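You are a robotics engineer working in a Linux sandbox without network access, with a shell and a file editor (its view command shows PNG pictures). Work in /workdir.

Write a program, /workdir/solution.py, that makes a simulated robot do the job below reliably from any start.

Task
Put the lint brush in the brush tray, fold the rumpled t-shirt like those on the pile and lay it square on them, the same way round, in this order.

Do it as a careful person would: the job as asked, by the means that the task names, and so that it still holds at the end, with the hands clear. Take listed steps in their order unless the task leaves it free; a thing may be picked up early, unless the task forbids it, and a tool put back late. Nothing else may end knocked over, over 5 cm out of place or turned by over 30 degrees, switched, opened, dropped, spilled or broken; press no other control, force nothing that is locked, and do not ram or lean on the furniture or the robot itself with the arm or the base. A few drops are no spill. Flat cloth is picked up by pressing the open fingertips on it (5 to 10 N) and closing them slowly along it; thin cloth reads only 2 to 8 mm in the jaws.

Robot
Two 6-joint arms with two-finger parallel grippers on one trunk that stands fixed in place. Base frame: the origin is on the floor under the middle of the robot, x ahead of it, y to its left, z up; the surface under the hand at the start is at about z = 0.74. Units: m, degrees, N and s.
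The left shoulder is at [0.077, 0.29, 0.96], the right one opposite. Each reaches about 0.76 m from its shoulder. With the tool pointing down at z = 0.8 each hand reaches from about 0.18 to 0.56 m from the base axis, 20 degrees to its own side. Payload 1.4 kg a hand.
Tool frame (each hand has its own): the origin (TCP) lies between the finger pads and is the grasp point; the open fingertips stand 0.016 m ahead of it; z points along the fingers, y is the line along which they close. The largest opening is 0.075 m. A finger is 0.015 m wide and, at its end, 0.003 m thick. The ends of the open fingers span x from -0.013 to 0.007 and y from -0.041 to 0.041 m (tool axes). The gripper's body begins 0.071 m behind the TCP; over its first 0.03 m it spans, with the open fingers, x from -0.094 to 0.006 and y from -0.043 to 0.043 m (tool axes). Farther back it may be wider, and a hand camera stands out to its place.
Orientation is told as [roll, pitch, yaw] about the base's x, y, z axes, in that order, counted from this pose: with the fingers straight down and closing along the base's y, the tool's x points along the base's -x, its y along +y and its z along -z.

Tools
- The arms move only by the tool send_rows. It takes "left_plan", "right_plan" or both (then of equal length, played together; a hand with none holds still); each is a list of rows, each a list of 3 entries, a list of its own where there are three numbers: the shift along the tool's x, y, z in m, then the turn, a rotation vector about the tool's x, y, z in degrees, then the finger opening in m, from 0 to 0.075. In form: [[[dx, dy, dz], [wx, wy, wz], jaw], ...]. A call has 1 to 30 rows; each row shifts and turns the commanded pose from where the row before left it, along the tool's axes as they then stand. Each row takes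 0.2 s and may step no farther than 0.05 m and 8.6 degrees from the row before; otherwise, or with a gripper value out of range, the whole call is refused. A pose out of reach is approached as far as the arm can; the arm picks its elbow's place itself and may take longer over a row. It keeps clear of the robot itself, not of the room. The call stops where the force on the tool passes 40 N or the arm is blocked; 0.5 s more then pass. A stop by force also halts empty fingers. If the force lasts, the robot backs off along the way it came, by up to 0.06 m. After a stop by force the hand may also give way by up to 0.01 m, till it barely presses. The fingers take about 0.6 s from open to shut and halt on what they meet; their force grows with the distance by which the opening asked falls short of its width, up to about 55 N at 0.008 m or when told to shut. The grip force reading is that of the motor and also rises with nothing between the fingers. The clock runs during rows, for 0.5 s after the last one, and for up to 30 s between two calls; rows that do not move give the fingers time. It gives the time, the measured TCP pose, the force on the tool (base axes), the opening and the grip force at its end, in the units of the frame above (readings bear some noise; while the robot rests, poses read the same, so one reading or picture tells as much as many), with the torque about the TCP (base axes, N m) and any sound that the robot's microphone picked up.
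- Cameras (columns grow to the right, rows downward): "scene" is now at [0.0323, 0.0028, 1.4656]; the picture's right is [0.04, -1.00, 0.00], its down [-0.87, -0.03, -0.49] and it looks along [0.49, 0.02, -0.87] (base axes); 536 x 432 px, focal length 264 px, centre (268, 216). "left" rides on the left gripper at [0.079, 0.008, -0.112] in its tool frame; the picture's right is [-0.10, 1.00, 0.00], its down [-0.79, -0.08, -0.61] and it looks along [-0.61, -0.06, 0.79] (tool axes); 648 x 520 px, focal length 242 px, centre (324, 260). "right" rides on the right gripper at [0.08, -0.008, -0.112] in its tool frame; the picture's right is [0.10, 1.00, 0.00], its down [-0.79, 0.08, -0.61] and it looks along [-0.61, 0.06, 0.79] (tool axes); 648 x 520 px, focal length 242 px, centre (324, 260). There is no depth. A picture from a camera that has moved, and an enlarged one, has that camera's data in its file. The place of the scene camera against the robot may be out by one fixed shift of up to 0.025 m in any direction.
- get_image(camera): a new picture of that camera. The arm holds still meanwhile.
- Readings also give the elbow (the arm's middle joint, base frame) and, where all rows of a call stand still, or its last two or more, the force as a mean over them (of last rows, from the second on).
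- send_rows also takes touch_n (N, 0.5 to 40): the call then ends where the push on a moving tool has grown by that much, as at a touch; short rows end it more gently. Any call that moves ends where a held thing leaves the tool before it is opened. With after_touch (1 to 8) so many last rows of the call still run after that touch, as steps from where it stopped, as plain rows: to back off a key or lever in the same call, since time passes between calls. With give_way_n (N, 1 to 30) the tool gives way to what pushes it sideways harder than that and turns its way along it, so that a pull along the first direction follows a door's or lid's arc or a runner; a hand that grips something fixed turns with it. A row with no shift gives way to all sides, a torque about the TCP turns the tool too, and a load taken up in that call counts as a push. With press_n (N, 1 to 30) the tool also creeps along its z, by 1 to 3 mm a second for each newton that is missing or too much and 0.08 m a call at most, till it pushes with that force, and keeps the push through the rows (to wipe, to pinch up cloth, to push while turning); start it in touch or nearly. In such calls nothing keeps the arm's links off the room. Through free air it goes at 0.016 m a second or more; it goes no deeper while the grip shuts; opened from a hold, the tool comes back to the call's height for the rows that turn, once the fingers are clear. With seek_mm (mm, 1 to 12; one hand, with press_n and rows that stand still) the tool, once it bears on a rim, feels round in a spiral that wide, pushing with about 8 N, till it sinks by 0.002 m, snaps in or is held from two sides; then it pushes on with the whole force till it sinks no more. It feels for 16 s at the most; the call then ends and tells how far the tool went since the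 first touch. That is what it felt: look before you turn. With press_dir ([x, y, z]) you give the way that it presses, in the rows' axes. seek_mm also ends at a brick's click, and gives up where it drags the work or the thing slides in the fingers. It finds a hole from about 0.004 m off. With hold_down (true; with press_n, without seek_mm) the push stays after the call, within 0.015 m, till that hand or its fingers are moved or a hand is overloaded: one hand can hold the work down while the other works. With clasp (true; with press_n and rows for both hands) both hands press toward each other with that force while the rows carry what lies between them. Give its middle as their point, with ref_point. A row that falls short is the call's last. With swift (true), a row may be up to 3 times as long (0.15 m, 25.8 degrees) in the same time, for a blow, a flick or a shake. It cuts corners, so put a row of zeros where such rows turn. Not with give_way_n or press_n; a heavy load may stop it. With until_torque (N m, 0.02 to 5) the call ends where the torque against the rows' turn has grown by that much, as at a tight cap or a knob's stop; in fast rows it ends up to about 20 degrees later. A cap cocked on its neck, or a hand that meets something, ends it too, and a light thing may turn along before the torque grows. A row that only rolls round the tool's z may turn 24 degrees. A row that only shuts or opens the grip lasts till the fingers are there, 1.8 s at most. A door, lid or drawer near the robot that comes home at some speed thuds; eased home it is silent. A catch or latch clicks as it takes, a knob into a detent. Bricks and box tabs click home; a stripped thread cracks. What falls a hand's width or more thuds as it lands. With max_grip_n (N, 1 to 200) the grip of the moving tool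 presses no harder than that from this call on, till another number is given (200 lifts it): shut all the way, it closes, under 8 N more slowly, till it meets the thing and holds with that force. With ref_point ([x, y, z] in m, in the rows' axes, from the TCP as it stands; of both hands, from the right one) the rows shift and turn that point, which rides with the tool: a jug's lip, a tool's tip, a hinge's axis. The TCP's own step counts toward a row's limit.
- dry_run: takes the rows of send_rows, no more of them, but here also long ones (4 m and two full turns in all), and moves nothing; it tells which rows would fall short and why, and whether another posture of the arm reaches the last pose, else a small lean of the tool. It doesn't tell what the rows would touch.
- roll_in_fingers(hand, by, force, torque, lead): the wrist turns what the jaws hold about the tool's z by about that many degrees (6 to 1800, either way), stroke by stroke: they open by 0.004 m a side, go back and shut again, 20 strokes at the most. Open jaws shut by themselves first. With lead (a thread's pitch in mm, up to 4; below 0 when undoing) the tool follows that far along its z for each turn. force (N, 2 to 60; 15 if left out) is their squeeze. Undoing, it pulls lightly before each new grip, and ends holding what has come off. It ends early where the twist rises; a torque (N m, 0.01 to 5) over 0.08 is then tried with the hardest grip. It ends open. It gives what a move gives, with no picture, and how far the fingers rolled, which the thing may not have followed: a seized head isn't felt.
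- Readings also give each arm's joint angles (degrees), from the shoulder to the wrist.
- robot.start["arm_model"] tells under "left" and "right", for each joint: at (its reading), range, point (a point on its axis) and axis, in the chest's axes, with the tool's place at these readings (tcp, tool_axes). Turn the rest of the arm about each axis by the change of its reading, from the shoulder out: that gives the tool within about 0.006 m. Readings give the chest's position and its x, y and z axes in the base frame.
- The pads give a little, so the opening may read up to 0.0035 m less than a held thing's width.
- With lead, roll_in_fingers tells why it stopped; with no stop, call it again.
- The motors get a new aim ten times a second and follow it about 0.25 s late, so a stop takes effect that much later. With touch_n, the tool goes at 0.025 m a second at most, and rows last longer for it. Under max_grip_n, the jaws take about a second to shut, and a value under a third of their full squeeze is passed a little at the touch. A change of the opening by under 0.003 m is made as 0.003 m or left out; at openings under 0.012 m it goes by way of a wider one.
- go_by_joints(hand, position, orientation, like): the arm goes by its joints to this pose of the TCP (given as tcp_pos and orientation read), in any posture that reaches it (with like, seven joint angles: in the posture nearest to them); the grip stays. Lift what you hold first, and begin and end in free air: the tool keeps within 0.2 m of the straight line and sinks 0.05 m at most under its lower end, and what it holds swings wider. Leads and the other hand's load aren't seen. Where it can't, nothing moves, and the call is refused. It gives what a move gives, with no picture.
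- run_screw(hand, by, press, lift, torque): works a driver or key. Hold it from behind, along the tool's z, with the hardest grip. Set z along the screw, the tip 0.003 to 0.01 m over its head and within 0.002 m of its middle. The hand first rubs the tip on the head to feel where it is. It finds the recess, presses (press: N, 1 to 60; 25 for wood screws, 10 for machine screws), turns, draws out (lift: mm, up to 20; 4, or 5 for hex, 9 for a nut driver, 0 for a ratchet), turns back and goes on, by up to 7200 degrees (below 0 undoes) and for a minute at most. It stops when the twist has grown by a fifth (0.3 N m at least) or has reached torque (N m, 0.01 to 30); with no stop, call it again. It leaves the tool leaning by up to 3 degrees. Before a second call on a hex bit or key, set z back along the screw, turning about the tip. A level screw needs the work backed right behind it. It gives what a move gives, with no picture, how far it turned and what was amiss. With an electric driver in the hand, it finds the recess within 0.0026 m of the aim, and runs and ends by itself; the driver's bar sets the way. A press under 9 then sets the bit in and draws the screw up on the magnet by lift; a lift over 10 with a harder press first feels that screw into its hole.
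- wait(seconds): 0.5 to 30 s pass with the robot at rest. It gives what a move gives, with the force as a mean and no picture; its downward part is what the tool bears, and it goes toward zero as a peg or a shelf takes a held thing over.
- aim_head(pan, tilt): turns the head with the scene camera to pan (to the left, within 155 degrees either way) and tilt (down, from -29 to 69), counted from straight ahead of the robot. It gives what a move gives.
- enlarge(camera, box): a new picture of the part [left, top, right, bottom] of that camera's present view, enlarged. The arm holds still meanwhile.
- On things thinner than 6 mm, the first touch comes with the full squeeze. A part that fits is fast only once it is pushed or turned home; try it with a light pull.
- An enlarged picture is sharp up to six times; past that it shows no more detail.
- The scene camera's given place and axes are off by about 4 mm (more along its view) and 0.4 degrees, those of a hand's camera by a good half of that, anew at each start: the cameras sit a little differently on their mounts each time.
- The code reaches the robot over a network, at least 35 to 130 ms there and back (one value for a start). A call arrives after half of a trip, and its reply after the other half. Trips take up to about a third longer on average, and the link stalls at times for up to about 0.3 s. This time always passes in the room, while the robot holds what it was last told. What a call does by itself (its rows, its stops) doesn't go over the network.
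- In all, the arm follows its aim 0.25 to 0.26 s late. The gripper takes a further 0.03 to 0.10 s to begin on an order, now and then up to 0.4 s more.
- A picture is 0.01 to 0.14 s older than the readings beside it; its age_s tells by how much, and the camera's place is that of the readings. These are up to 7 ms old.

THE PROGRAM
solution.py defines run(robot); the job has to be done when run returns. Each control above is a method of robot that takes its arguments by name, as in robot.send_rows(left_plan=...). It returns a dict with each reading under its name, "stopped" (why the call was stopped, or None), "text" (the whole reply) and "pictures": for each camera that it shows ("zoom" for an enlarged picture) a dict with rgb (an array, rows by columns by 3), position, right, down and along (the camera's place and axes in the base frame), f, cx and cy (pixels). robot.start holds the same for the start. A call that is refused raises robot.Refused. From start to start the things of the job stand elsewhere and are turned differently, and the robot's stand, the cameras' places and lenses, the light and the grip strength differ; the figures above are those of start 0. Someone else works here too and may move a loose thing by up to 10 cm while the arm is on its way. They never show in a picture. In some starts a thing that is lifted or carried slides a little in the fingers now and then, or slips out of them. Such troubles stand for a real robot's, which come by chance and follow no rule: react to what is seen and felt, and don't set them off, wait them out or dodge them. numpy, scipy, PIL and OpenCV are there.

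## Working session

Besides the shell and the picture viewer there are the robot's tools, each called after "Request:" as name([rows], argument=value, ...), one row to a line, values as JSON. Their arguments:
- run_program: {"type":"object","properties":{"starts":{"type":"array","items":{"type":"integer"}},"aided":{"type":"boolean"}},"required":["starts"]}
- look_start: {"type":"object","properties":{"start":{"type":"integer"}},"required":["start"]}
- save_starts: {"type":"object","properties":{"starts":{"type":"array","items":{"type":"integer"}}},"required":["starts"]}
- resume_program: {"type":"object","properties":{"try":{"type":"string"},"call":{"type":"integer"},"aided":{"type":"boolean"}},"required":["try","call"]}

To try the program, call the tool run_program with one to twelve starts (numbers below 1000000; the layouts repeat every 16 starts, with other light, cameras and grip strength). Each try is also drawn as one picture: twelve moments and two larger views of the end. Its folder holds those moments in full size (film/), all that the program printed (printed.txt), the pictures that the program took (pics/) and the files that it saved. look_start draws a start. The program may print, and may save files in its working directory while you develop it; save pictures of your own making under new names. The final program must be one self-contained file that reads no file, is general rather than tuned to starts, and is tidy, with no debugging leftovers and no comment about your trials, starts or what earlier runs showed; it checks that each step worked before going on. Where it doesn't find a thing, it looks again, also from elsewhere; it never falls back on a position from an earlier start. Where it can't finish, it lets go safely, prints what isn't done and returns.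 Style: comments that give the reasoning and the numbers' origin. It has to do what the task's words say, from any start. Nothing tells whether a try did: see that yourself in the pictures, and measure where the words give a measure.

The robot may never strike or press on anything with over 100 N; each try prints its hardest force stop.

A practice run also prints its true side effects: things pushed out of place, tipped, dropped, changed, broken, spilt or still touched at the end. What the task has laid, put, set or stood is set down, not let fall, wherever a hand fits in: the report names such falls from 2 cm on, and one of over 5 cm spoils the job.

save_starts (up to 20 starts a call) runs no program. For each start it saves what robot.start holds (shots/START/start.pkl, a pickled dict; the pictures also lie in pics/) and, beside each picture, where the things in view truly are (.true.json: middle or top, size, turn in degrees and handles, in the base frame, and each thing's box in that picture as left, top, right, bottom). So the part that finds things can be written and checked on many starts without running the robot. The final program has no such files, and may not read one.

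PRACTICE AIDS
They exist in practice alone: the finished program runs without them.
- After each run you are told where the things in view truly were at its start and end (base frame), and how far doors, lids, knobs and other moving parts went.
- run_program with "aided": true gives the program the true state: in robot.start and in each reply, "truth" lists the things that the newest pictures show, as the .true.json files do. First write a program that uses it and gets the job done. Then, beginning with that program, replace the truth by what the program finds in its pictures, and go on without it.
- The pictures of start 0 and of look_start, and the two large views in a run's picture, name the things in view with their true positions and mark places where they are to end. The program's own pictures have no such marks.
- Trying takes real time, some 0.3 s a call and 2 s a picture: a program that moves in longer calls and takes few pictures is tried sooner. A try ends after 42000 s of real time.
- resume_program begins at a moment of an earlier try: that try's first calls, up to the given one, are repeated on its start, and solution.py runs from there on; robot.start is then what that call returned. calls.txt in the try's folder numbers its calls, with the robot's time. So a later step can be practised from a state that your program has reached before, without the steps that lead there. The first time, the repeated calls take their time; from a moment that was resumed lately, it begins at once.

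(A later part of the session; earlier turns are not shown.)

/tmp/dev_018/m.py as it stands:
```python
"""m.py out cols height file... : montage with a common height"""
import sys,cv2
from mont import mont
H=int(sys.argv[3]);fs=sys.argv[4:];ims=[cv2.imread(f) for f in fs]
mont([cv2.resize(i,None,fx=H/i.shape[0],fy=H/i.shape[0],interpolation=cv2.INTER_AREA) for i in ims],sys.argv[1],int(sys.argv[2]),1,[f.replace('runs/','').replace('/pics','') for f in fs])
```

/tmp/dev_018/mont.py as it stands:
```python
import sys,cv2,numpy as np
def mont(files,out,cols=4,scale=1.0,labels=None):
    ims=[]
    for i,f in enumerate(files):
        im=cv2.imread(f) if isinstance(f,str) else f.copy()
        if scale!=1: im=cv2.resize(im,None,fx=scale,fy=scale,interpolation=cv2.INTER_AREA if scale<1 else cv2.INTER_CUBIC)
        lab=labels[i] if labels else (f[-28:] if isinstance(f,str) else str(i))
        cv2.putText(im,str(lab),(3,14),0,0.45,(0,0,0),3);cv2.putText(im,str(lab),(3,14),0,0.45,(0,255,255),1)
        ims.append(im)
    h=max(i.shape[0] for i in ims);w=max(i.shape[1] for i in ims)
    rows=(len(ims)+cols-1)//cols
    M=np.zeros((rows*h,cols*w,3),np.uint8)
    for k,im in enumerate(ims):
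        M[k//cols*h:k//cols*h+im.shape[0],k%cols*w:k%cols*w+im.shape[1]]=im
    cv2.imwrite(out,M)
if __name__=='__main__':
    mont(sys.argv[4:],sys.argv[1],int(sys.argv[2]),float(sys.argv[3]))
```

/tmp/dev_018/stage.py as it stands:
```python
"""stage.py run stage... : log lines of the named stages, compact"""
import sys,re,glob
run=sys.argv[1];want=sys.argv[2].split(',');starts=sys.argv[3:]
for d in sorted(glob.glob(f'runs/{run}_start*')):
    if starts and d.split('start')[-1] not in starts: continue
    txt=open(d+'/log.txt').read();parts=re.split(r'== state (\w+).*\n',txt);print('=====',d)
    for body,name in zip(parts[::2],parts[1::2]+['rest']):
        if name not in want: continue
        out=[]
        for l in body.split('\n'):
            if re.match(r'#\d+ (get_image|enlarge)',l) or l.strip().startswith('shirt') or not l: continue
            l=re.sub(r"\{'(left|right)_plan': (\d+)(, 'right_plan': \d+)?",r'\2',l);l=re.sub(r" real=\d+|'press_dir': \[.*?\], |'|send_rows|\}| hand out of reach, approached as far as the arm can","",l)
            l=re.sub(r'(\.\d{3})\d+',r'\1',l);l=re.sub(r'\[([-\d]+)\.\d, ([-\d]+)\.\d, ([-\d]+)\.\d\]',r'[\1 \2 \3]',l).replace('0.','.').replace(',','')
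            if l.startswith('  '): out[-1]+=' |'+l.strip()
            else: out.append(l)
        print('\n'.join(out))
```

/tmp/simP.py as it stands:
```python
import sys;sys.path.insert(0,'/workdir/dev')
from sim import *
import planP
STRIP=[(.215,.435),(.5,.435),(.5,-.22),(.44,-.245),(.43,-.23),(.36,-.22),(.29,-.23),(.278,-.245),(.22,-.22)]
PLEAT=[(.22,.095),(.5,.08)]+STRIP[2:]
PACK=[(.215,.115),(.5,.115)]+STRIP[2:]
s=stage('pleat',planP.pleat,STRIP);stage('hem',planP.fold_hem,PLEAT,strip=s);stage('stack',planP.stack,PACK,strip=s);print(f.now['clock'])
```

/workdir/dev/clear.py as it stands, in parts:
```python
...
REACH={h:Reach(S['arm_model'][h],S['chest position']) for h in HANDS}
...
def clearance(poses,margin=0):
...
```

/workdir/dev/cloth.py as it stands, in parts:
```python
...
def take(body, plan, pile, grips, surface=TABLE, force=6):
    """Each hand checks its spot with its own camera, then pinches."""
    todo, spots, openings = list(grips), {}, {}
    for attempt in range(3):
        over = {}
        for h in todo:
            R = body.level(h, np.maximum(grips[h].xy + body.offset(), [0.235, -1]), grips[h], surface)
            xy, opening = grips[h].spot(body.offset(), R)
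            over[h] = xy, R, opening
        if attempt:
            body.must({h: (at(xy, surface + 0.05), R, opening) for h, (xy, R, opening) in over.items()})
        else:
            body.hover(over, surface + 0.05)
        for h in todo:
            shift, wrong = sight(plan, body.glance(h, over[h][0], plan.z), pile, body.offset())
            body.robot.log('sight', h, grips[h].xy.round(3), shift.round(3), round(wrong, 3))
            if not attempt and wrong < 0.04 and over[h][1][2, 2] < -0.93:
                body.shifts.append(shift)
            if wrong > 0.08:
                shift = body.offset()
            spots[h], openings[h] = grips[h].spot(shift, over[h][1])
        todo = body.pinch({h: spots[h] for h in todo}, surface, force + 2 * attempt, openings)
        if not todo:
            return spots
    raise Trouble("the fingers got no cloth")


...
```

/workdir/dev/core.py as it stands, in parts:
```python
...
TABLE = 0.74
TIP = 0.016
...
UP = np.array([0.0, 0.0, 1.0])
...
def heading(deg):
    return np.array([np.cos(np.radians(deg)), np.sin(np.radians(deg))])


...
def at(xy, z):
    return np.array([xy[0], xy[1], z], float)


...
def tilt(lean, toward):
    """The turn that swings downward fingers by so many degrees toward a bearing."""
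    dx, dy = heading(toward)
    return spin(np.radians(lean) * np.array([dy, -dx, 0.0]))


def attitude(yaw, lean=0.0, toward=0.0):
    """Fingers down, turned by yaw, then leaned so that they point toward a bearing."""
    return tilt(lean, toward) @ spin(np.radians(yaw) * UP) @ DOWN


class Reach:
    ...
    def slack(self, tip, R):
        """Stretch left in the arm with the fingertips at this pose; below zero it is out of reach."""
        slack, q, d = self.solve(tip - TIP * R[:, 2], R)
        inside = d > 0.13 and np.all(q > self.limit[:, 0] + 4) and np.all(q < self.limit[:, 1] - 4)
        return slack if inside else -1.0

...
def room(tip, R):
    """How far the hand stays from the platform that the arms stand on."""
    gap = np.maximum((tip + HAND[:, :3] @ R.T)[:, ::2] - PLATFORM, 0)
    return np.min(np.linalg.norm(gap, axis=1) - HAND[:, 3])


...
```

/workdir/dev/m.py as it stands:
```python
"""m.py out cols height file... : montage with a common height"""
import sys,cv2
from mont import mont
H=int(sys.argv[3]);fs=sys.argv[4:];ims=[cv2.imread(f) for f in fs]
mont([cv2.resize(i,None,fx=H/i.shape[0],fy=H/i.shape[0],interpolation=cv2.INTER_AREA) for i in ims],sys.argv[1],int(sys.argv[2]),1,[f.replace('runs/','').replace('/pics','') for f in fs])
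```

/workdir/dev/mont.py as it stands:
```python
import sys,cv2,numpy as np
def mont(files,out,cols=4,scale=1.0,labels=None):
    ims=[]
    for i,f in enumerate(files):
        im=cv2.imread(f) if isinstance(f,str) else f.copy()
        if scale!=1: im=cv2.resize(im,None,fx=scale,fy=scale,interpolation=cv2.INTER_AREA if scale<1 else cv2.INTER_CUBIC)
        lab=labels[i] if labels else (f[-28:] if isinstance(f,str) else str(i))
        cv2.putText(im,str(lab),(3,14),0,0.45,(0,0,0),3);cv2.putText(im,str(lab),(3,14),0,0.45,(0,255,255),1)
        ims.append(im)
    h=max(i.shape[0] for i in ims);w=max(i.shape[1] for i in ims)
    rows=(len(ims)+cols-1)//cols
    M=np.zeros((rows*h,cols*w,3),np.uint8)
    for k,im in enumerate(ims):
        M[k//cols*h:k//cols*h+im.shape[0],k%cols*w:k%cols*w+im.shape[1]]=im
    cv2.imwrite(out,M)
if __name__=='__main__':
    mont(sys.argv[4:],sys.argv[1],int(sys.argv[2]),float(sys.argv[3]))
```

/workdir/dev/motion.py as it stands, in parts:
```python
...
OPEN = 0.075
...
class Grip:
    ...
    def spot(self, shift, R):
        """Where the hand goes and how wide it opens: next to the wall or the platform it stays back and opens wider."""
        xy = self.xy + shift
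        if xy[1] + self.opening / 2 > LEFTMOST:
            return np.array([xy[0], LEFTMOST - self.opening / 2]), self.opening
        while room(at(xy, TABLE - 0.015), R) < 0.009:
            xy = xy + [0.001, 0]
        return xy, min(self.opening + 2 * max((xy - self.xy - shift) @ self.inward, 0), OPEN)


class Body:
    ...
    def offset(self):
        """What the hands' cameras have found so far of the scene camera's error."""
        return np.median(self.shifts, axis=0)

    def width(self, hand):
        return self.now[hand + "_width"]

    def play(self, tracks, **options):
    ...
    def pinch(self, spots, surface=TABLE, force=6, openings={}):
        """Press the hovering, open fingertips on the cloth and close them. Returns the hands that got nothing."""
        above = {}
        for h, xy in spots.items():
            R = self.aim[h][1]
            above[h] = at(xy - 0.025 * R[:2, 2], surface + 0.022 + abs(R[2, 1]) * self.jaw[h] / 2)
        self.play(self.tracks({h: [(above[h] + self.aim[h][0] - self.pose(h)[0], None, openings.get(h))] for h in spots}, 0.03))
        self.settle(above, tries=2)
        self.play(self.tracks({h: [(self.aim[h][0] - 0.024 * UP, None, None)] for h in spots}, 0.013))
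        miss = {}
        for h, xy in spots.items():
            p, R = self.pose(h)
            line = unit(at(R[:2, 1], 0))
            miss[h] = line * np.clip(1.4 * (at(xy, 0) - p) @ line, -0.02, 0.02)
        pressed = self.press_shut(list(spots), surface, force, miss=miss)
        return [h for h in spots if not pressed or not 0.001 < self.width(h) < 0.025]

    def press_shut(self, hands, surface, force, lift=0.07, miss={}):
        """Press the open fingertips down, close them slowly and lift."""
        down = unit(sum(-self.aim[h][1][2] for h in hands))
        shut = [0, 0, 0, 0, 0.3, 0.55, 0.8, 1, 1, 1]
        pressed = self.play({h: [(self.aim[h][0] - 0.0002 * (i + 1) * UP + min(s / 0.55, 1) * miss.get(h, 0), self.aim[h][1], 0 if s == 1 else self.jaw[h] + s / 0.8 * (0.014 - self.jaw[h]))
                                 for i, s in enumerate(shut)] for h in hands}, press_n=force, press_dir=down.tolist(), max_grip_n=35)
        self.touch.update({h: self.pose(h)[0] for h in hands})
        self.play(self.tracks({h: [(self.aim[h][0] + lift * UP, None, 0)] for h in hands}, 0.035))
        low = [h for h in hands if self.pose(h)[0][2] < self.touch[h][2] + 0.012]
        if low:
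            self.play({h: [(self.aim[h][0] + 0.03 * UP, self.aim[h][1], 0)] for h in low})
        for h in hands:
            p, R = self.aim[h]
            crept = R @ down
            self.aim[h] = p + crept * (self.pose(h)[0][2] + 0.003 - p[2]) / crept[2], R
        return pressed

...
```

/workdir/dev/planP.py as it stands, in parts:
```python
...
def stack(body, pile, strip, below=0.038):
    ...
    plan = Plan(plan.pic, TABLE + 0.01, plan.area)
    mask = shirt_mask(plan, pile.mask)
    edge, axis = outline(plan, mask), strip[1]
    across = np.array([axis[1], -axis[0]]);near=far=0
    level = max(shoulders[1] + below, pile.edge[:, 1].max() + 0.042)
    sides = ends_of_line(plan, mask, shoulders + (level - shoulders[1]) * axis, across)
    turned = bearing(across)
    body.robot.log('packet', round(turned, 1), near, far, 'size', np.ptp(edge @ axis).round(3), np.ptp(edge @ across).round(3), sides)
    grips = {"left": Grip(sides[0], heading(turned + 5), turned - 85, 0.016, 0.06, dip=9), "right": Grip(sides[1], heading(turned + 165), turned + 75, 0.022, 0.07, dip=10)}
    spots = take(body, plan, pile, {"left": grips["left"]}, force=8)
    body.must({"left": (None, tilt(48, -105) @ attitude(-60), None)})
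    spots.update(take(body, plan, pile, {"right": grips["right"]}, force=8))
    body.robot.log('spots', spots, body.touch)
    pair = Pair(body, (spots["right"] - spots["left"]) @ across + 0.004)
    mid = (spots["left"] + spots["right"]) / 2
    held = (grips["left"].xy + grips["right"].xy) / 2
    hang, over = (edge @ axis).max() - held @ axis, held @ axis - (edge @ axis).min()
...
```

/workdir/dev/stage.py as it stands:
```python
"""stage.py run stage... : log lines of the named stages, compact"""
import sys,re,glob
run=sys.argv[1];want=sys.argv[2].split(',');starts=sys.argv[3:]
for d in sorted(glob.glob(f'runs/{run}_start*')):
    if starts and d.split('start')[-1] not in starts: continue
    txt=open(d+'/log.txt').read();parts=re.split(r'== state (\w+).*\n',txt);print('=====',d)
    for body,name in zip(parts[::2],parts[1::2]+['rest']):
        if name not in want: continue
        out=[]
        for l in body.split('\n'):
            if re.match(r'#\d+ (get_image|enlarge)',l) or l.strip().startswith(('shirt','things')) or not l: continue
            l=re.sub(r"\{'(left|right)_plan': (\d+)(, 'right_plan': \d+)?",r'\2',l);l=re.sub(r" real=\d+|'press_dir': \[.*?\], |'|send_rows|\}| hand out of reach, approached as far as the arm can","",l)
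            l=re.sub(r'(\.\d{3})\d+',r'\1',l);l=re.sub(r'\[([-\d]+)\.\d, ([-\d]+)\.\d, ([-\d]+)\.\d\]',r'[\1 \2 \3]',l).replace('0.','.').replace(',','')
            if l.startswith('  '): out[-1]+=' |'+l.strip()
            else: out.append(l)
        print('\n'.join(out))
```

```bash
cd /workdir && python3 - <<'E'
s=open('dev/motion.py').read()
a=s.index('        shut = [0, 0, 0, 0, 0.3');b=s.index('        self.touch.update')
s=s[:a]+'''        shut = [0, 0, 0, 0, 0.3, 0.55, 0.8, 1, 1, 1]
        for attempt in range(3):
            pressed = self.play({h: [(self.aim[h][0] - 0.0002 * (i + 1) * UP + min(s / 0.55, 1) * miss.get(h, 0), self.aim[h][1], 0 if s == 1 else self.jaw[h] + s / 0.8 * (0.014 - self.jaw[h]))
                                     for i, s in enumerate(shut)] for h in hands}, press_n=force, press_dir=down.tolist(), max_grip_n=35)
            if pressed:
                break
            # Cloth that gives between the fingers can end the call early, as if it had been lost: press again and finish.
            self.jaw.update({h: min(self.width(h), OPEN) for h in hands})
            shut, miss = [0, 0, 0.8, 1, 1, 1], {}
'''+s[b:]
s=s.replace('''            miss[h] = line * np.clip(1.4 * (at(xy, 0) - p) @ line, -0.02, 0.02)
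''','''            miss[h] = line * np.clip(1.4 * (at(xy, 0) - p) @ line, -0.02, 0.02)
            if room(self.aim[h][0] + miss[h] - 0.02 * UP, R) < 0.012 and miss[h][0] < 0:
                del miss[h]
''')
s=s.replace("while room(at(xy, TABLE - 0.015), R) < 0.009:","while room(at(xy, TABLE - 0.015), R) < 0.014:")
open('dev/motion.py','w').write(s)
s=open('dev/planP.py').read()
s=s.replace("turned - 85, 0.016, 0.06, dip=9","turned - 88, 0.016, 0.06, dip=6").replace("heading(turned + 5), turned - 88","heading(turned + 2), turned - 88")
open('dev/planP.py','w').write(s)
s=open('dev/cloth.py').read()
s=s.replace('''            if wrong > 0.08:
                shift = body.offset()
            spots[h], openings[h] = grips[h].spot(shift, over[h][1])
''','''            if wrong > 0.08:
                shift = body.offset()
            spots[h], openings[h] = grips[h].spot(shift, over[h][1])
''')
open('dev/cloth.py','w').write(s)
E
python3 /tmp/simP.py; python3 - <<'E'
import sys;sys.path.insert(0,'/workdir/dev')
from motion import *
for dip,yaw,lean in((9,-84,8),(6,-87,8),(4,-90,8),(0,-90,8)):
    R=tilt(dip,0)@attitude(yaw,lean,yaw);print(dip,[round(room(at((x,-.17),TABLE-.015),R),3) for x in(.22,.23,.24,.25)])
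E
```

```text
[ 0.36881494 -0.389617  ] 0.3566902160644531 0.2831850891113281 0.8615261912345886
-- pleat from call 1
CLOSE call 7 0.012 right platform 3 [[0.51, -0.11, 0.79], [0.23, -0.18, 0.79]]
-- hem from call 9
-- stack from call 20
102.0
9 [np.float64(-0.001), np.float64(0.009), np.float64(0.019), np.float64(0.029)]
6 [np.float64(-0.001), np.float64(0.009), np.float64(0.019), np.float64(0.029)]
4 [np.float64(-0.001), np.float64(0.009), np.float64(0.019), np.float64(0.029)]
0 [np.float64(0.005), np.float64(0.015), np.float64(0.025), np.float64(0.035)]
```

Request:
resume_program(try="039_start0", call=161, aided=true)

```text
start 0: the program ran to its end; ended at 342 s after 35 calls; force stops 0; side effects: none; picture: runs/041_start0/film.png
truly, at the start (base frame, m): lint brush middle [0.439, 0.333, 0.752], turned -24.0 degrees; brush tray top [0.726, -0.392, 0.744], turned -59.0 degrees; cleanroom t-shirt middle [0.451, -0.041, 0.754], its own corners (two of the hem, then the upper outer ends) [[0.212, 0.164, 0.742], [0.201, -0.19, 0.764], [0.577, -0.237, 0.743], [0.594, 0.231, 0.747]], the middle of its top edge [0.597, -0.049, 0.77], 44% lying open; folded cleanroom t-shirt middle [0.367, -0.396, 0.769], turned -89.0 degrees; folded cleanroom t-shirt middle [0.385, -0.403, 0.749], turned -91.0 degrees
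truly, at the end (base frame, m): lint brush middle [0.739, -0.386, 0.756], turned -57.0 degrees; brush tray top [0.726, -0.392, 0.744], turned -59.0 degrees; cleanroom t-shirt middle [0.334, -0.379, 0.8], its own corners (two of the hem, then the upper outer ends) [[0.479, -0.328, 0.781], [0.41, -0.442, 0.8], [0.219, -0.346, 0.78], [0.289, -0.326, 0.827]], the middle of its top edge [0.341, -0.394, 0.79], 24% lying open; folded cleanroom t-shirt middle [0.367, -0.396, 0.769], turned -89.0 degrees; folded cleanroom t-shirt middle [0.385, -0.403, 0.749], turned -91.0 degrees
```

```bash
cd /workdir && P=runs/041_start0/pics; python3 dev/m.py view/a.png 3 380 $(ls $P/*zoom.png | sed -n 2p) $(ls $P/*scene.png) $(ls $P/*right.png | tail -1) $(ls $P/*zoom.png | tail -1); python3 dev/stage.py 041 done | cut -c1-200 | grep -v "^#.* 1 t=" | sed -n '2,18p'
```

```text
packet 1.3 0 0 size .318 .328 (array([ .231 -.174]) array([ .528 -.168]))
#2  16 t=286.9 |l [.250 -.173 .807] [6 -8 -87] F [-5 15 -0] w .059 g .0
sight left [ .248 -.174] [-.006 -.012] .004
#4  2 t=287.9 |l [.235 -.182 .788] [6 -8 -87] F [-0 4 0] w .059 g .0
#6  2 t=289.6 |l [.236 -.182 .764] [6 -8 -87] F [0 -1 4] w .059 g .1
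#7  10 press_n: 8 max_grip_n: 35 t=294.2 |l [.248 -.185 .762] [9 -9 -87] F [0 -5 10] w .008 g 38.1
#8  2 t=295.1 |l [.240 -.174 .780] [7 -6 -87] F [3 -7 -3] w .008 g 36.3
#9  7 t=297.1 |l [.248 -.170 .784] [-35 -31 -49] F [3 -4 -0] w .008 g 36.0
#10  26 t=302.8 |r [.502 -.172 .820] [10 -4 75] F [-14 -4 -0] w .069 g .0
sight right [ .508 -.163] [-.016 -.012] .007
#12  2 t=303.9 |r [.500 -.175 .786] [9 -4 75] F [1 1 2] w .069 g .0
#15  2 t=306.3 |r [.501 -.179 .766] [9 -4 75] F [-0 -0 2] w .069 g .2
#16  10 press_n: 8 max_grip_n: 35 t=311.4 |r [.484 -.175 .762] [11 -5 74] F [1 1 10] w .005 g 33.8
#17  2 t=312.4 |r [.479 -.177 .787] [12 -4 74] F [-0 0 -2] w .004 g 33.4
spots {left: array([ .241  -.185]) right: array([ .491  -.175]) {left: array([ .251 -.187  .747]) right: array([ .481 -.173  .746])
carry .254 .229 .089 [ .216 -.400] [ .429 -.400]
#18  8 t=314.6 |l [.244 -.076 .957] [-47 -63 -38] F [3 -4 -1] w .008 g 36.1 |r [.477 -.085 .957] [-8 -18 52] F [-2 -1 -4] w .004 g 33.2
```

View /workdir/view/a.png

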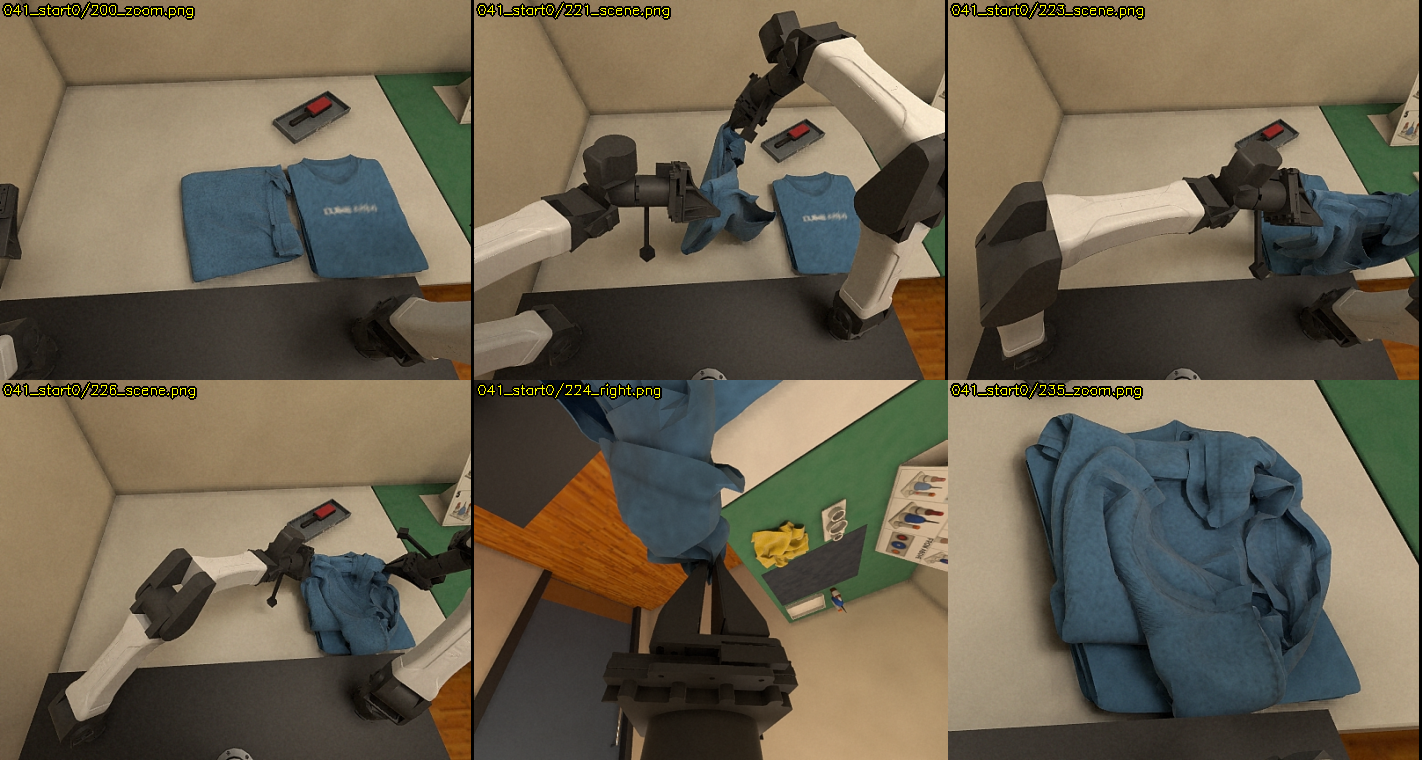

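```bash
cd /workdir && cat > /tmp/r1.py <<'E'
import sys;sys.path.insert(0,'/workdir/dev')
from clear import *
from motion import *
class B(Body):
    def __init__(s): s.reach=REACH
b=B()
for x,y in ((.48,-.18),(.465,-.18),(.48,-.12)):
  for yaw in (90,75,60,45):
    out=[]
    for dip in (10,15,20,25,30):
        best=max((REACH['right'].slack(at((x,y),TABLE),tilt(dip,yaw+90)@attitude(yaw,l,yaw)),l) for l in range(-30,36,2))
        R=tilt(dip,yaw+90)@attitude(yaw,best[1],yaw);tip=at((x,y),TABLE);L=tilt(48,-105)@attitude(-60)
        c=clearance({'right':(tip-TIP*R[:,2],R),'left':(np.array([.245,y,.78]),L)},.035)
        out.append(f"{dip}: sl {best[0]:.3f} lean {best[1]} c {c[0]:.3f}")
    print(x,y,yaw,*out,sep=' | ')
E
python3 /tmp/r1.py
```

```text
0.48 | -0.18 | 90 | 10: sl 0.075 lean 34 c 0.020 | 15: sl 0.054 lean 34 c 0.019 | 20: sl 0.033 lean 34 c 0.017 | 25: sl -1.000 lean 34 c 0.015 | 30: sl -1.000 lean 34 c 0.012
0.48 | -0.18 | 75 | 10: sl 0.107 lean 34 c 0.020 | 15: sl 0.086 lean 34 c 0.019 | 20: sl 0.066 lean 34 c 0.017 | 25: sl 0.046 lean 34 c 0.015 | 30: sl 0.027 lean 34 c 0.012
0.48 | -0.18 | 60 | 10: sl 0.138 lean 34 c 0.020 | 15: sl 0.121 lean 34 c 0.019 | 20: sl 0.103 lean 34 c 0.017 | 25: sl 0.085 lean 34 c 0.015 | 30: sl 0.067 lean 34 c 0.012
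0.48 | -0.18 | 45 | 10: sl 0.167 lean 34 c 0.020 | 15: sl 0.154 lean 34 c 0.019 | 20: sl 0.140 lean 34 c 0.017 | 25: sl 0.127 lean 34 c 0.015 | 30: sl 0.113 lean 34 c 0.012
0.465 | -0.18 | 90 | 10: sl 0.090 lean 34 c 0.020 | 15: sl 0.069 lean 34 c 0.019 | 20: sl 0.048 lean 34 c 0.017 | 25: sl 0.028 lean 34 c 0.015 | 30: sl -1.000 lean 34 c 0.012
0.465 | -0.18 | 75 | 10: sl 0.122 lean 34 c 0.020 | 15: sl 0.101 lean 34 c 0.019 | 20: sl 0.081 lean 34 c 0.017 | 25: sl 0.061 lean 34 c 0.015 | 30: sl 0.042 lean 34 c 0.012
0.465 | -0.18 | 60 | 10: sl 0.153 lean 34 c 0.020 | 15: sl 0.136 lean 34 c 0.019 | 20: sl 0.118 lean 34 c 0.017 | 25: sl 0.100 lean 34 c 0.015 | 30: sl 0.082 lean 34 c 0.012
0.465 | -0.18 | 45 | 10: sl 0.182 lean 34 c 0.020 | 15: sl 0.169 lean 34 c 0.019 | 20: sl 0.155 lean 34 c 0.017 | 25: sl 0.142 lean 34 c 0.015 | 30: sl 0.128 lean 34 c 0.012
0.48 | -0.12 | 90 | 10: sl 0.071 lean 34 c 0.020 | 15: sl 0.050 lean 34 c 0.019 | 20: sl 0.029 lean 34 c 0.017 | 25: sl 0.009 lean 34 c 0.015 | 30: sl -1.000 lean 34 c 0.012
0.48 | -0.12 | 75 | 10: sl 0.103 lean 34 c 0.020 | 15: sl 0.084 lean 34 c 0.019 | 20: sl 0.064 lean 34 c 0.017 | 25: sl 0.045 lean 34 c 0.015 | 30: sl 0.026 lean 34 c 0.012
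0.48 | -0.12 | 60 | 10: sl 0.133 lean 34 c 0.020 | 15: sl 0.118 lean 34 c 0.019 | 20: sl 0.102 lean 34 c 0.017 | 25: sl 0.086 lean 34 c 0.015 | 30: sl 0.070 lean 34 c 0.012
0.48 | -0.12 | 45 | 10: sl 0.159 lean 34 c 0.049 | 15: sl 0.149 lean 34 c 0.049 | 20: sl 0.138 lean 34 c 0.049 | 25: sl 0.127 lean 34 c 0.049 | 30: sl 0.116 lean 34 c 0.012
```

```bash
cd /workdir; wc -l dev/*.py; cat dev/planP.py
```

```text
    79 dev/base.py
   155 dev/brush.py
    27 dev/clear.py
   267 dev/cloth.py
   249 dev/core.py
    34 dev/dbg.py
    34 dev/fake.py
    46 dev/kin.py
    11 dev/lays.py
     5 dev/m.py
    17 dev/mont.py
   216 dev/motion.py
    81 dev/planD.py
   161 dev/planP.py
   149 dev/planQ.py
   130 dev/shape.py
    38 dev/sights.py
    33 dev/sim.py
    14 dev/sp.py
    18 dev/st.py
    16 dev/stage.py
    18 dev/t1.py
    23 dev/top.py
    10 dev/v.py
     9 dev/z.py
     6 dev/zs.py
  1846 total
from cloth import *


def fold_far(body, pile, grip_out=0.165, short=0.03, extra=0.0, end_lean=38, rise=0.7):
    plan = body.look()
    mask = shirt_mask(plan, pile.mask)
    edge = outline(plan, mask)
    low, high = np.percentile(edge[:, 1], [1, 99])
    point, axis = side_line(plan, mask, np.linspace(low + 0.06, high - 0.05, 25), 0)
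    across = np.array([axis[1], -axis[0]])
    collar = find_collar(edge, -axis)
    width = WIDTH if collar is None else np.clip(WIDTH / 2 + ((collar[0] + collar[1]) / 2 - point) @ across, 0.28, 0.294)
    corner = edge[np.argmax(edge @ (across + axis))]
    top = walk(edge, int(np.argmax(edge @ (across - 0.5 * axis))), int(np.argmax(edge @ -axis)))
    top = top[np.linalg.norm(top - top[0], axis=1) > 0.025]
    sleeve = top[np.argmin(np.abs((top - point) @ across - width - grip_out))]
    body.robot.log('far', point.round(3), round(bearing(axis), 1), 'collar', collar and [round((c - point) @ across, 3) for c in collar[:2]], width, 'corner', corner, sleeve)
    grips = {"left": Grip(corner - 0.008 * across, heading(bearing(-axis) - 18), bearing(across) - 18, 0.008, 0.045),
             "right": Grip(sleeve, heading(bearing(axis) + 30), bearing(across) + 30, 0.008, 0.044)}
    spots = take(body, plan, pile, grips)
    beyond = {h: (g.xy - point) @ across - width - {"left": 0.0, "right": 0.027}[h] for h, g in grips.items()}

    def place(h, part, z, more=0.0):
        """part: 1 at the grip, 0 over the fold, -1 at the mirrored grip."""
        lean = np.interp(part, [-1, 1], [end_lean, 20])
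        yaw = grips[h].yaw * np.clip(part, -0.4, 1)
        return at(spots[h] + ((part - 1) * beyond[h] - more) * across, TABLE + z), tilt(lean, 0) @ attitude(yaw), None

    body.must({h: [place(h, 0.55, 0.02 + 0.6 * rise * b), place(h, 0, 0.015 + rise * b), place(h, -0.5, 0.02 + 0.5 * rise * b), place(h, -1, 0.04, -short)] for h, b in beyond.items()}, step=0.025)
    now = body.look()
    fold, direction = side_line(now, shirt_mask(now, pile.mask), np.linspace(0.0, 0.26, 20), 1)
    wide = {h: (fold + direction * ((g.xy - fold) @ axis) - point) @ across - width for h, g in grips.items()}
    body.robot.log('held', {h: round(w, 4) for h, w in wide.items()})
    more = {h: np.clip(2 * (w - {"left": 0.0, "right": 0.012}[h]), 0.0, 0.06) - short + extra for h, w in wide.items()}
    body.must({h: [place(h, -1, 0.03, more[h] - 0.004), place(h, -1, 0.012, more[h])] for h in HANDS}, step=0.015)
    body.release({h: -0.015 * across for h in HANDS})
    body.park()


def corners_of(plan, mask, end):
    """A strip's near and far corners at one end (-1: right, 1: left), and its direction."""
    edge, near, far, axis, across = strip_of(plan, mask)
    return edge, axis, across, [ends_of_line(plan, mask, line[0] + inset * across, line[1])[end > 0] - inset * across for line, inset in ((near, 0.018), (far, -0.018))]


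def pleat(body, pile, grip_y=0.24, hem_y=0.085):
    """Draw the hem into the right hand's reach; the slack goes into a loose pleat."""
    plan = body.look()
    mask = shirt_mask(plan, pile.mask)
    edge, axis, across, shoulders = corners_of(plan, mask, -1)
    middle = np.mean(shoulders, axis=0)
    hem = ends_of_line(plan, mask, middle, axis)[1]
    body.robot.log('strip', round(bearing(axis), 1), shoulders, hem, [round(np.ptp(np.array(ends_of_line(plan, mask, middle + s * axis, across)) @ across), 3) for s in np.arange(0.02, 0.66, 0.07)])
    sides = [ends_of_line(plan, mask, middle + (y - middle[1]) * axis, across) for y in (grip_y, grip_y - 0.07)]
    grips = {"left": Grip(sides[0][1], -across, bearing(across) - 90, 0.009, 0.046, dip=5), "right": Grip(sides[1][0], across, bearing(across) + 90, 0.009, 0.046, dip=5, lean=26)}
    spots = take(body, plan, pile, grips)
    draws = {"left": hem[1] - hem_y + 0.012, "right": hem[1] - hem_y - 0.008}
    turns = {h: body.aim[h][1] for h in HANDS}
    body.must({h: [(at(spots[h] - part * draws[h] * axis, z), turns[h], None) for part, z in ((0.15, 0.815), (0.4, 0.84), (0.75, 0.83), (1, 0.79), (1, 0.775))] for h in HANDS}, step=0.03)
    body.release({"left": 0.012 * across, "right": -0.012 * across})
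    body.park()
    return middle, axis, (hem - middle) @ axis


class Pair:
    """Both hands on opposite side edges of the cloth, a fixed span apart."""

    def __init__(self, body, span):
        self.body, self.span = body, span

    def move(self, stops, step, **how):
        """stops: middle, height, bearing from the left hand to the right one, and the two attitudes."""
        ways = {h: [(at(xy + side * self.span / 2 * heading(turn), z), attitudes[k], None) for xy, z, turn, *attitudes in stops]
                for k, (h, side) in enumerate((("left", -1), ("right", 1)))}
        self.body.must(ways, step=step, **how)


def fold_hem(body, pile, strip, land=0.02):
    shoulders, axis, length = strip
    across = np.array([axis[1], -axis[0]])
    turned = bearing(across)
    plan = body.look()
    mask = shirt_mask(plan, pile.mask)
    edge = outline(plan, mask)
    near, far = (edge[np.argmax(edge @ (axis + sign * 0.7 * across))] for sign in (-1, 1))
    along = unit(far - near)
    inward = np.array([along[1], -along[0]])
    body.robot.log('hem', near, far)
    grips = {"left": Grip(near + 0.017 * inward, along, bearing(along) - 90, 0.01, 0.046, dip=4),
             "right": Grip(far + 0.005 * inward, heading(bearing(along) + 192), np.clip(bearing(along) - 78, -82, -76), 0.012, 0.048, dip=1)}
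    spots = take(body, plan, pile, grips)
    body.robot.log('spots', spots, body.touch)
    pair = Pair(body, np.linalg.norm(grips["right"].xy - grips["left"].xy) - 0.002)
    base = shoulders + body.offset()
    fold = (length + land - 0.035) / 2

    def go(stops, step):
        pair.move([(base + up * axis, TABLE + z, turned, attitude(-90, left, -90), tilt(right, 90) @ attitude(np.interp(up - fold, [0, 0.12], [-70, -52]))) for up, z, left, right in stops], step)

    go([(fold + 0.01, 0.12, 0, 25), (fold + 0.07, 0.26, 10, 25), (fold + 0.115, 0.315, 15, 25), (fold + 0.125, 0.215, 15, 25)], [0.035, 0.035, 0.035, 0.025])
    body.look((0.2, 0.62, 0.0, 0.42))
    go([(fold + 0.06, 0.245, 20, 25), (fold - 0.03, 0.25, 24, 22), (fold - 0.16, 0.16, 30, 18), (land + 0.06, 0.07, 32, 15), (land + 0.005, 0.045, 32, 15)], [0.03, 0.03, 0.03, 0.03, 0.02])
    goals = {h: body.aim[h][0] for h in HANDS}
    body.settle(goals, tries=2)
    body.look()
    body.play(body.tracks({h: [(body.aim[h][0] - at(0.005 * axis, 0.025), None, None)] for h in HANDS}, 0.013))
    body.release({"left": -0.01 * across, "right": 0.01 * across})
    body.park()
    body.look((0.18, 0.6, -0.3, 0.16))


def stack(body, pile, strip, below=0.038):
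    shoulders = strip[0]
    plan = body.look()
    plan = Plan(plan.pic, TABLE + 0.01, plan.area)
    mask = shirt_mask(plan, pile.mask)
    edge, axis = outline(plan, mask), strip[1]
    across = np.array([axis[1], -axis[0]]);near=far=0
    level = max(shoulders[1] + below, pile.edge[:, 1].max() + 0.042)
    sides = ends_of_line(plan, mask, shoulders + (level - shoulders[1]) * axis, across)
    turned = bearing(across)
    body.robot.log('packet', round(turned, 1), near, far, 'size', np.ptp(edge @ axis).round(3), np.ptp(edge @ across).round(3), sides)
    grips = {"left": Grip(sides[0], heading(turned + 2), turned - 88, 0.016, 0.06, dip=6), "right": Grip(sides[1], heading(turned + 165), turned + 75, 0.022, 0.07, dip=10)}
    spots = take(body, plan, pile, {"left": grips["left"]}, force=8)
    body.must({"left": (None, tilt(48, -105) @ attitude(-60), None)})
    spots.update(take(body, plan, pile, {"right": grips["right"]}, force=8))
    body.robot.log('spots', spots, body.touch)
    pair = Pair(body, (spots["right"] - spots["left"]) @ across + 0.004)
    mid = (spots["left"] + spots["right"]) / 2
    held = (grips["left"].xy + grips["right"].xy) / 2
    hang, over = (edge @ axis).max() - held @ axis, held @ axis - (edge @ axis).min()
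    ahead = heading(wrap(pile.yaw, 180))
    left = np.array([-ahead[1], ahead[0]])
    last = bearing(ahead) - 90
    end = pile.middle + body.offset() + (hang - over) / 2 * ahead
    start = end - (hang - 0.016) * ahead
    reach = 0.02 * left
    high = PILE_TOP + hang + 0.035
    body.robot.log('carry', pair.span, round(hang, 3), round(over, 3), start, end)

    def go(stops, step, **how):
        pair.move([(xy, z, turn, tilt(l[2], 0) @ tilt(l[1], -90) @ attitude(l[0]), tilt(r[2], 0) @ tilt(r[1], 90) @ attitude(r[0])) for xy, z, turn, l, r in stops], step, **how)

    go([(mid + 0.025 * axis, 0.85, turned, (-75, 58, 0), (65, 10, 0)), (mid + 0.09 * axis, 0.95, turned, (-70, 75, 0), (50, 0, 0))], 0.03)
    body.look()
    go([(mid + 0.16 * axis, 1.05, turned, (-60, 80, 0), (10, 0, 0)), (mid + 0.12 * axis, high, turned - 10, (-50, 80, 0), (-35, 15, 0))], 0.03)
    body.robot.get_image(camera="scene")
    go([(np.array([0.34, -0.26]), high, -50, (-40, 75, 0), (-85, 15, 20)), (end * [0, 1] + [0.28, 0], high, last, (-20, 70, 0), (-125, -10, 20)), (start, high, last, (-20, 75, 0), (-130, -20, 0))], 0.03, rest=2)
    body.robot.get_image(camera="scene")
    body.robot.get_image(camera="right")
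    go([(start, high - 0.035, last, (-20, 75, 0), (-130, -20, 0)), (start + 0.05 * ahead, high - 0.075, last, (-20, 72, 15), (-130, -5, 20)),
        (end - 0.06 * ahead + 0.7 * reach, PILE_TOP + 0.1, last, (-25, 55, 35), (-135, 10, 30)),
        (end - 0.01 * ahead + reach, PILE_TOP + 0.055, last, (-25, 52, 32), (-135, 15, 20)), (end + reach, PILE_TOP + 0.025, last, (-25, 52, 32), (-135, 15, 15))], 0.025)
    body.robot.get_image(camera="scene")
    body.release({"left": 0.018 * left}, opening=0.03)
    body.go({"left": (np.array([0.35, -0.08, 0.93]), attitude(-30), None)})
    body.look()
    body.must({"right": (body.aim["right"][0] - at(reach, 0), None, None)}, step=0.012)
    body.release({"right": -0.02 * left}, opening=0.03)
    body.go({"right": (np.array([0.35, -0.52, 0.96]), attitude(-80), None)})
    body.park()
```

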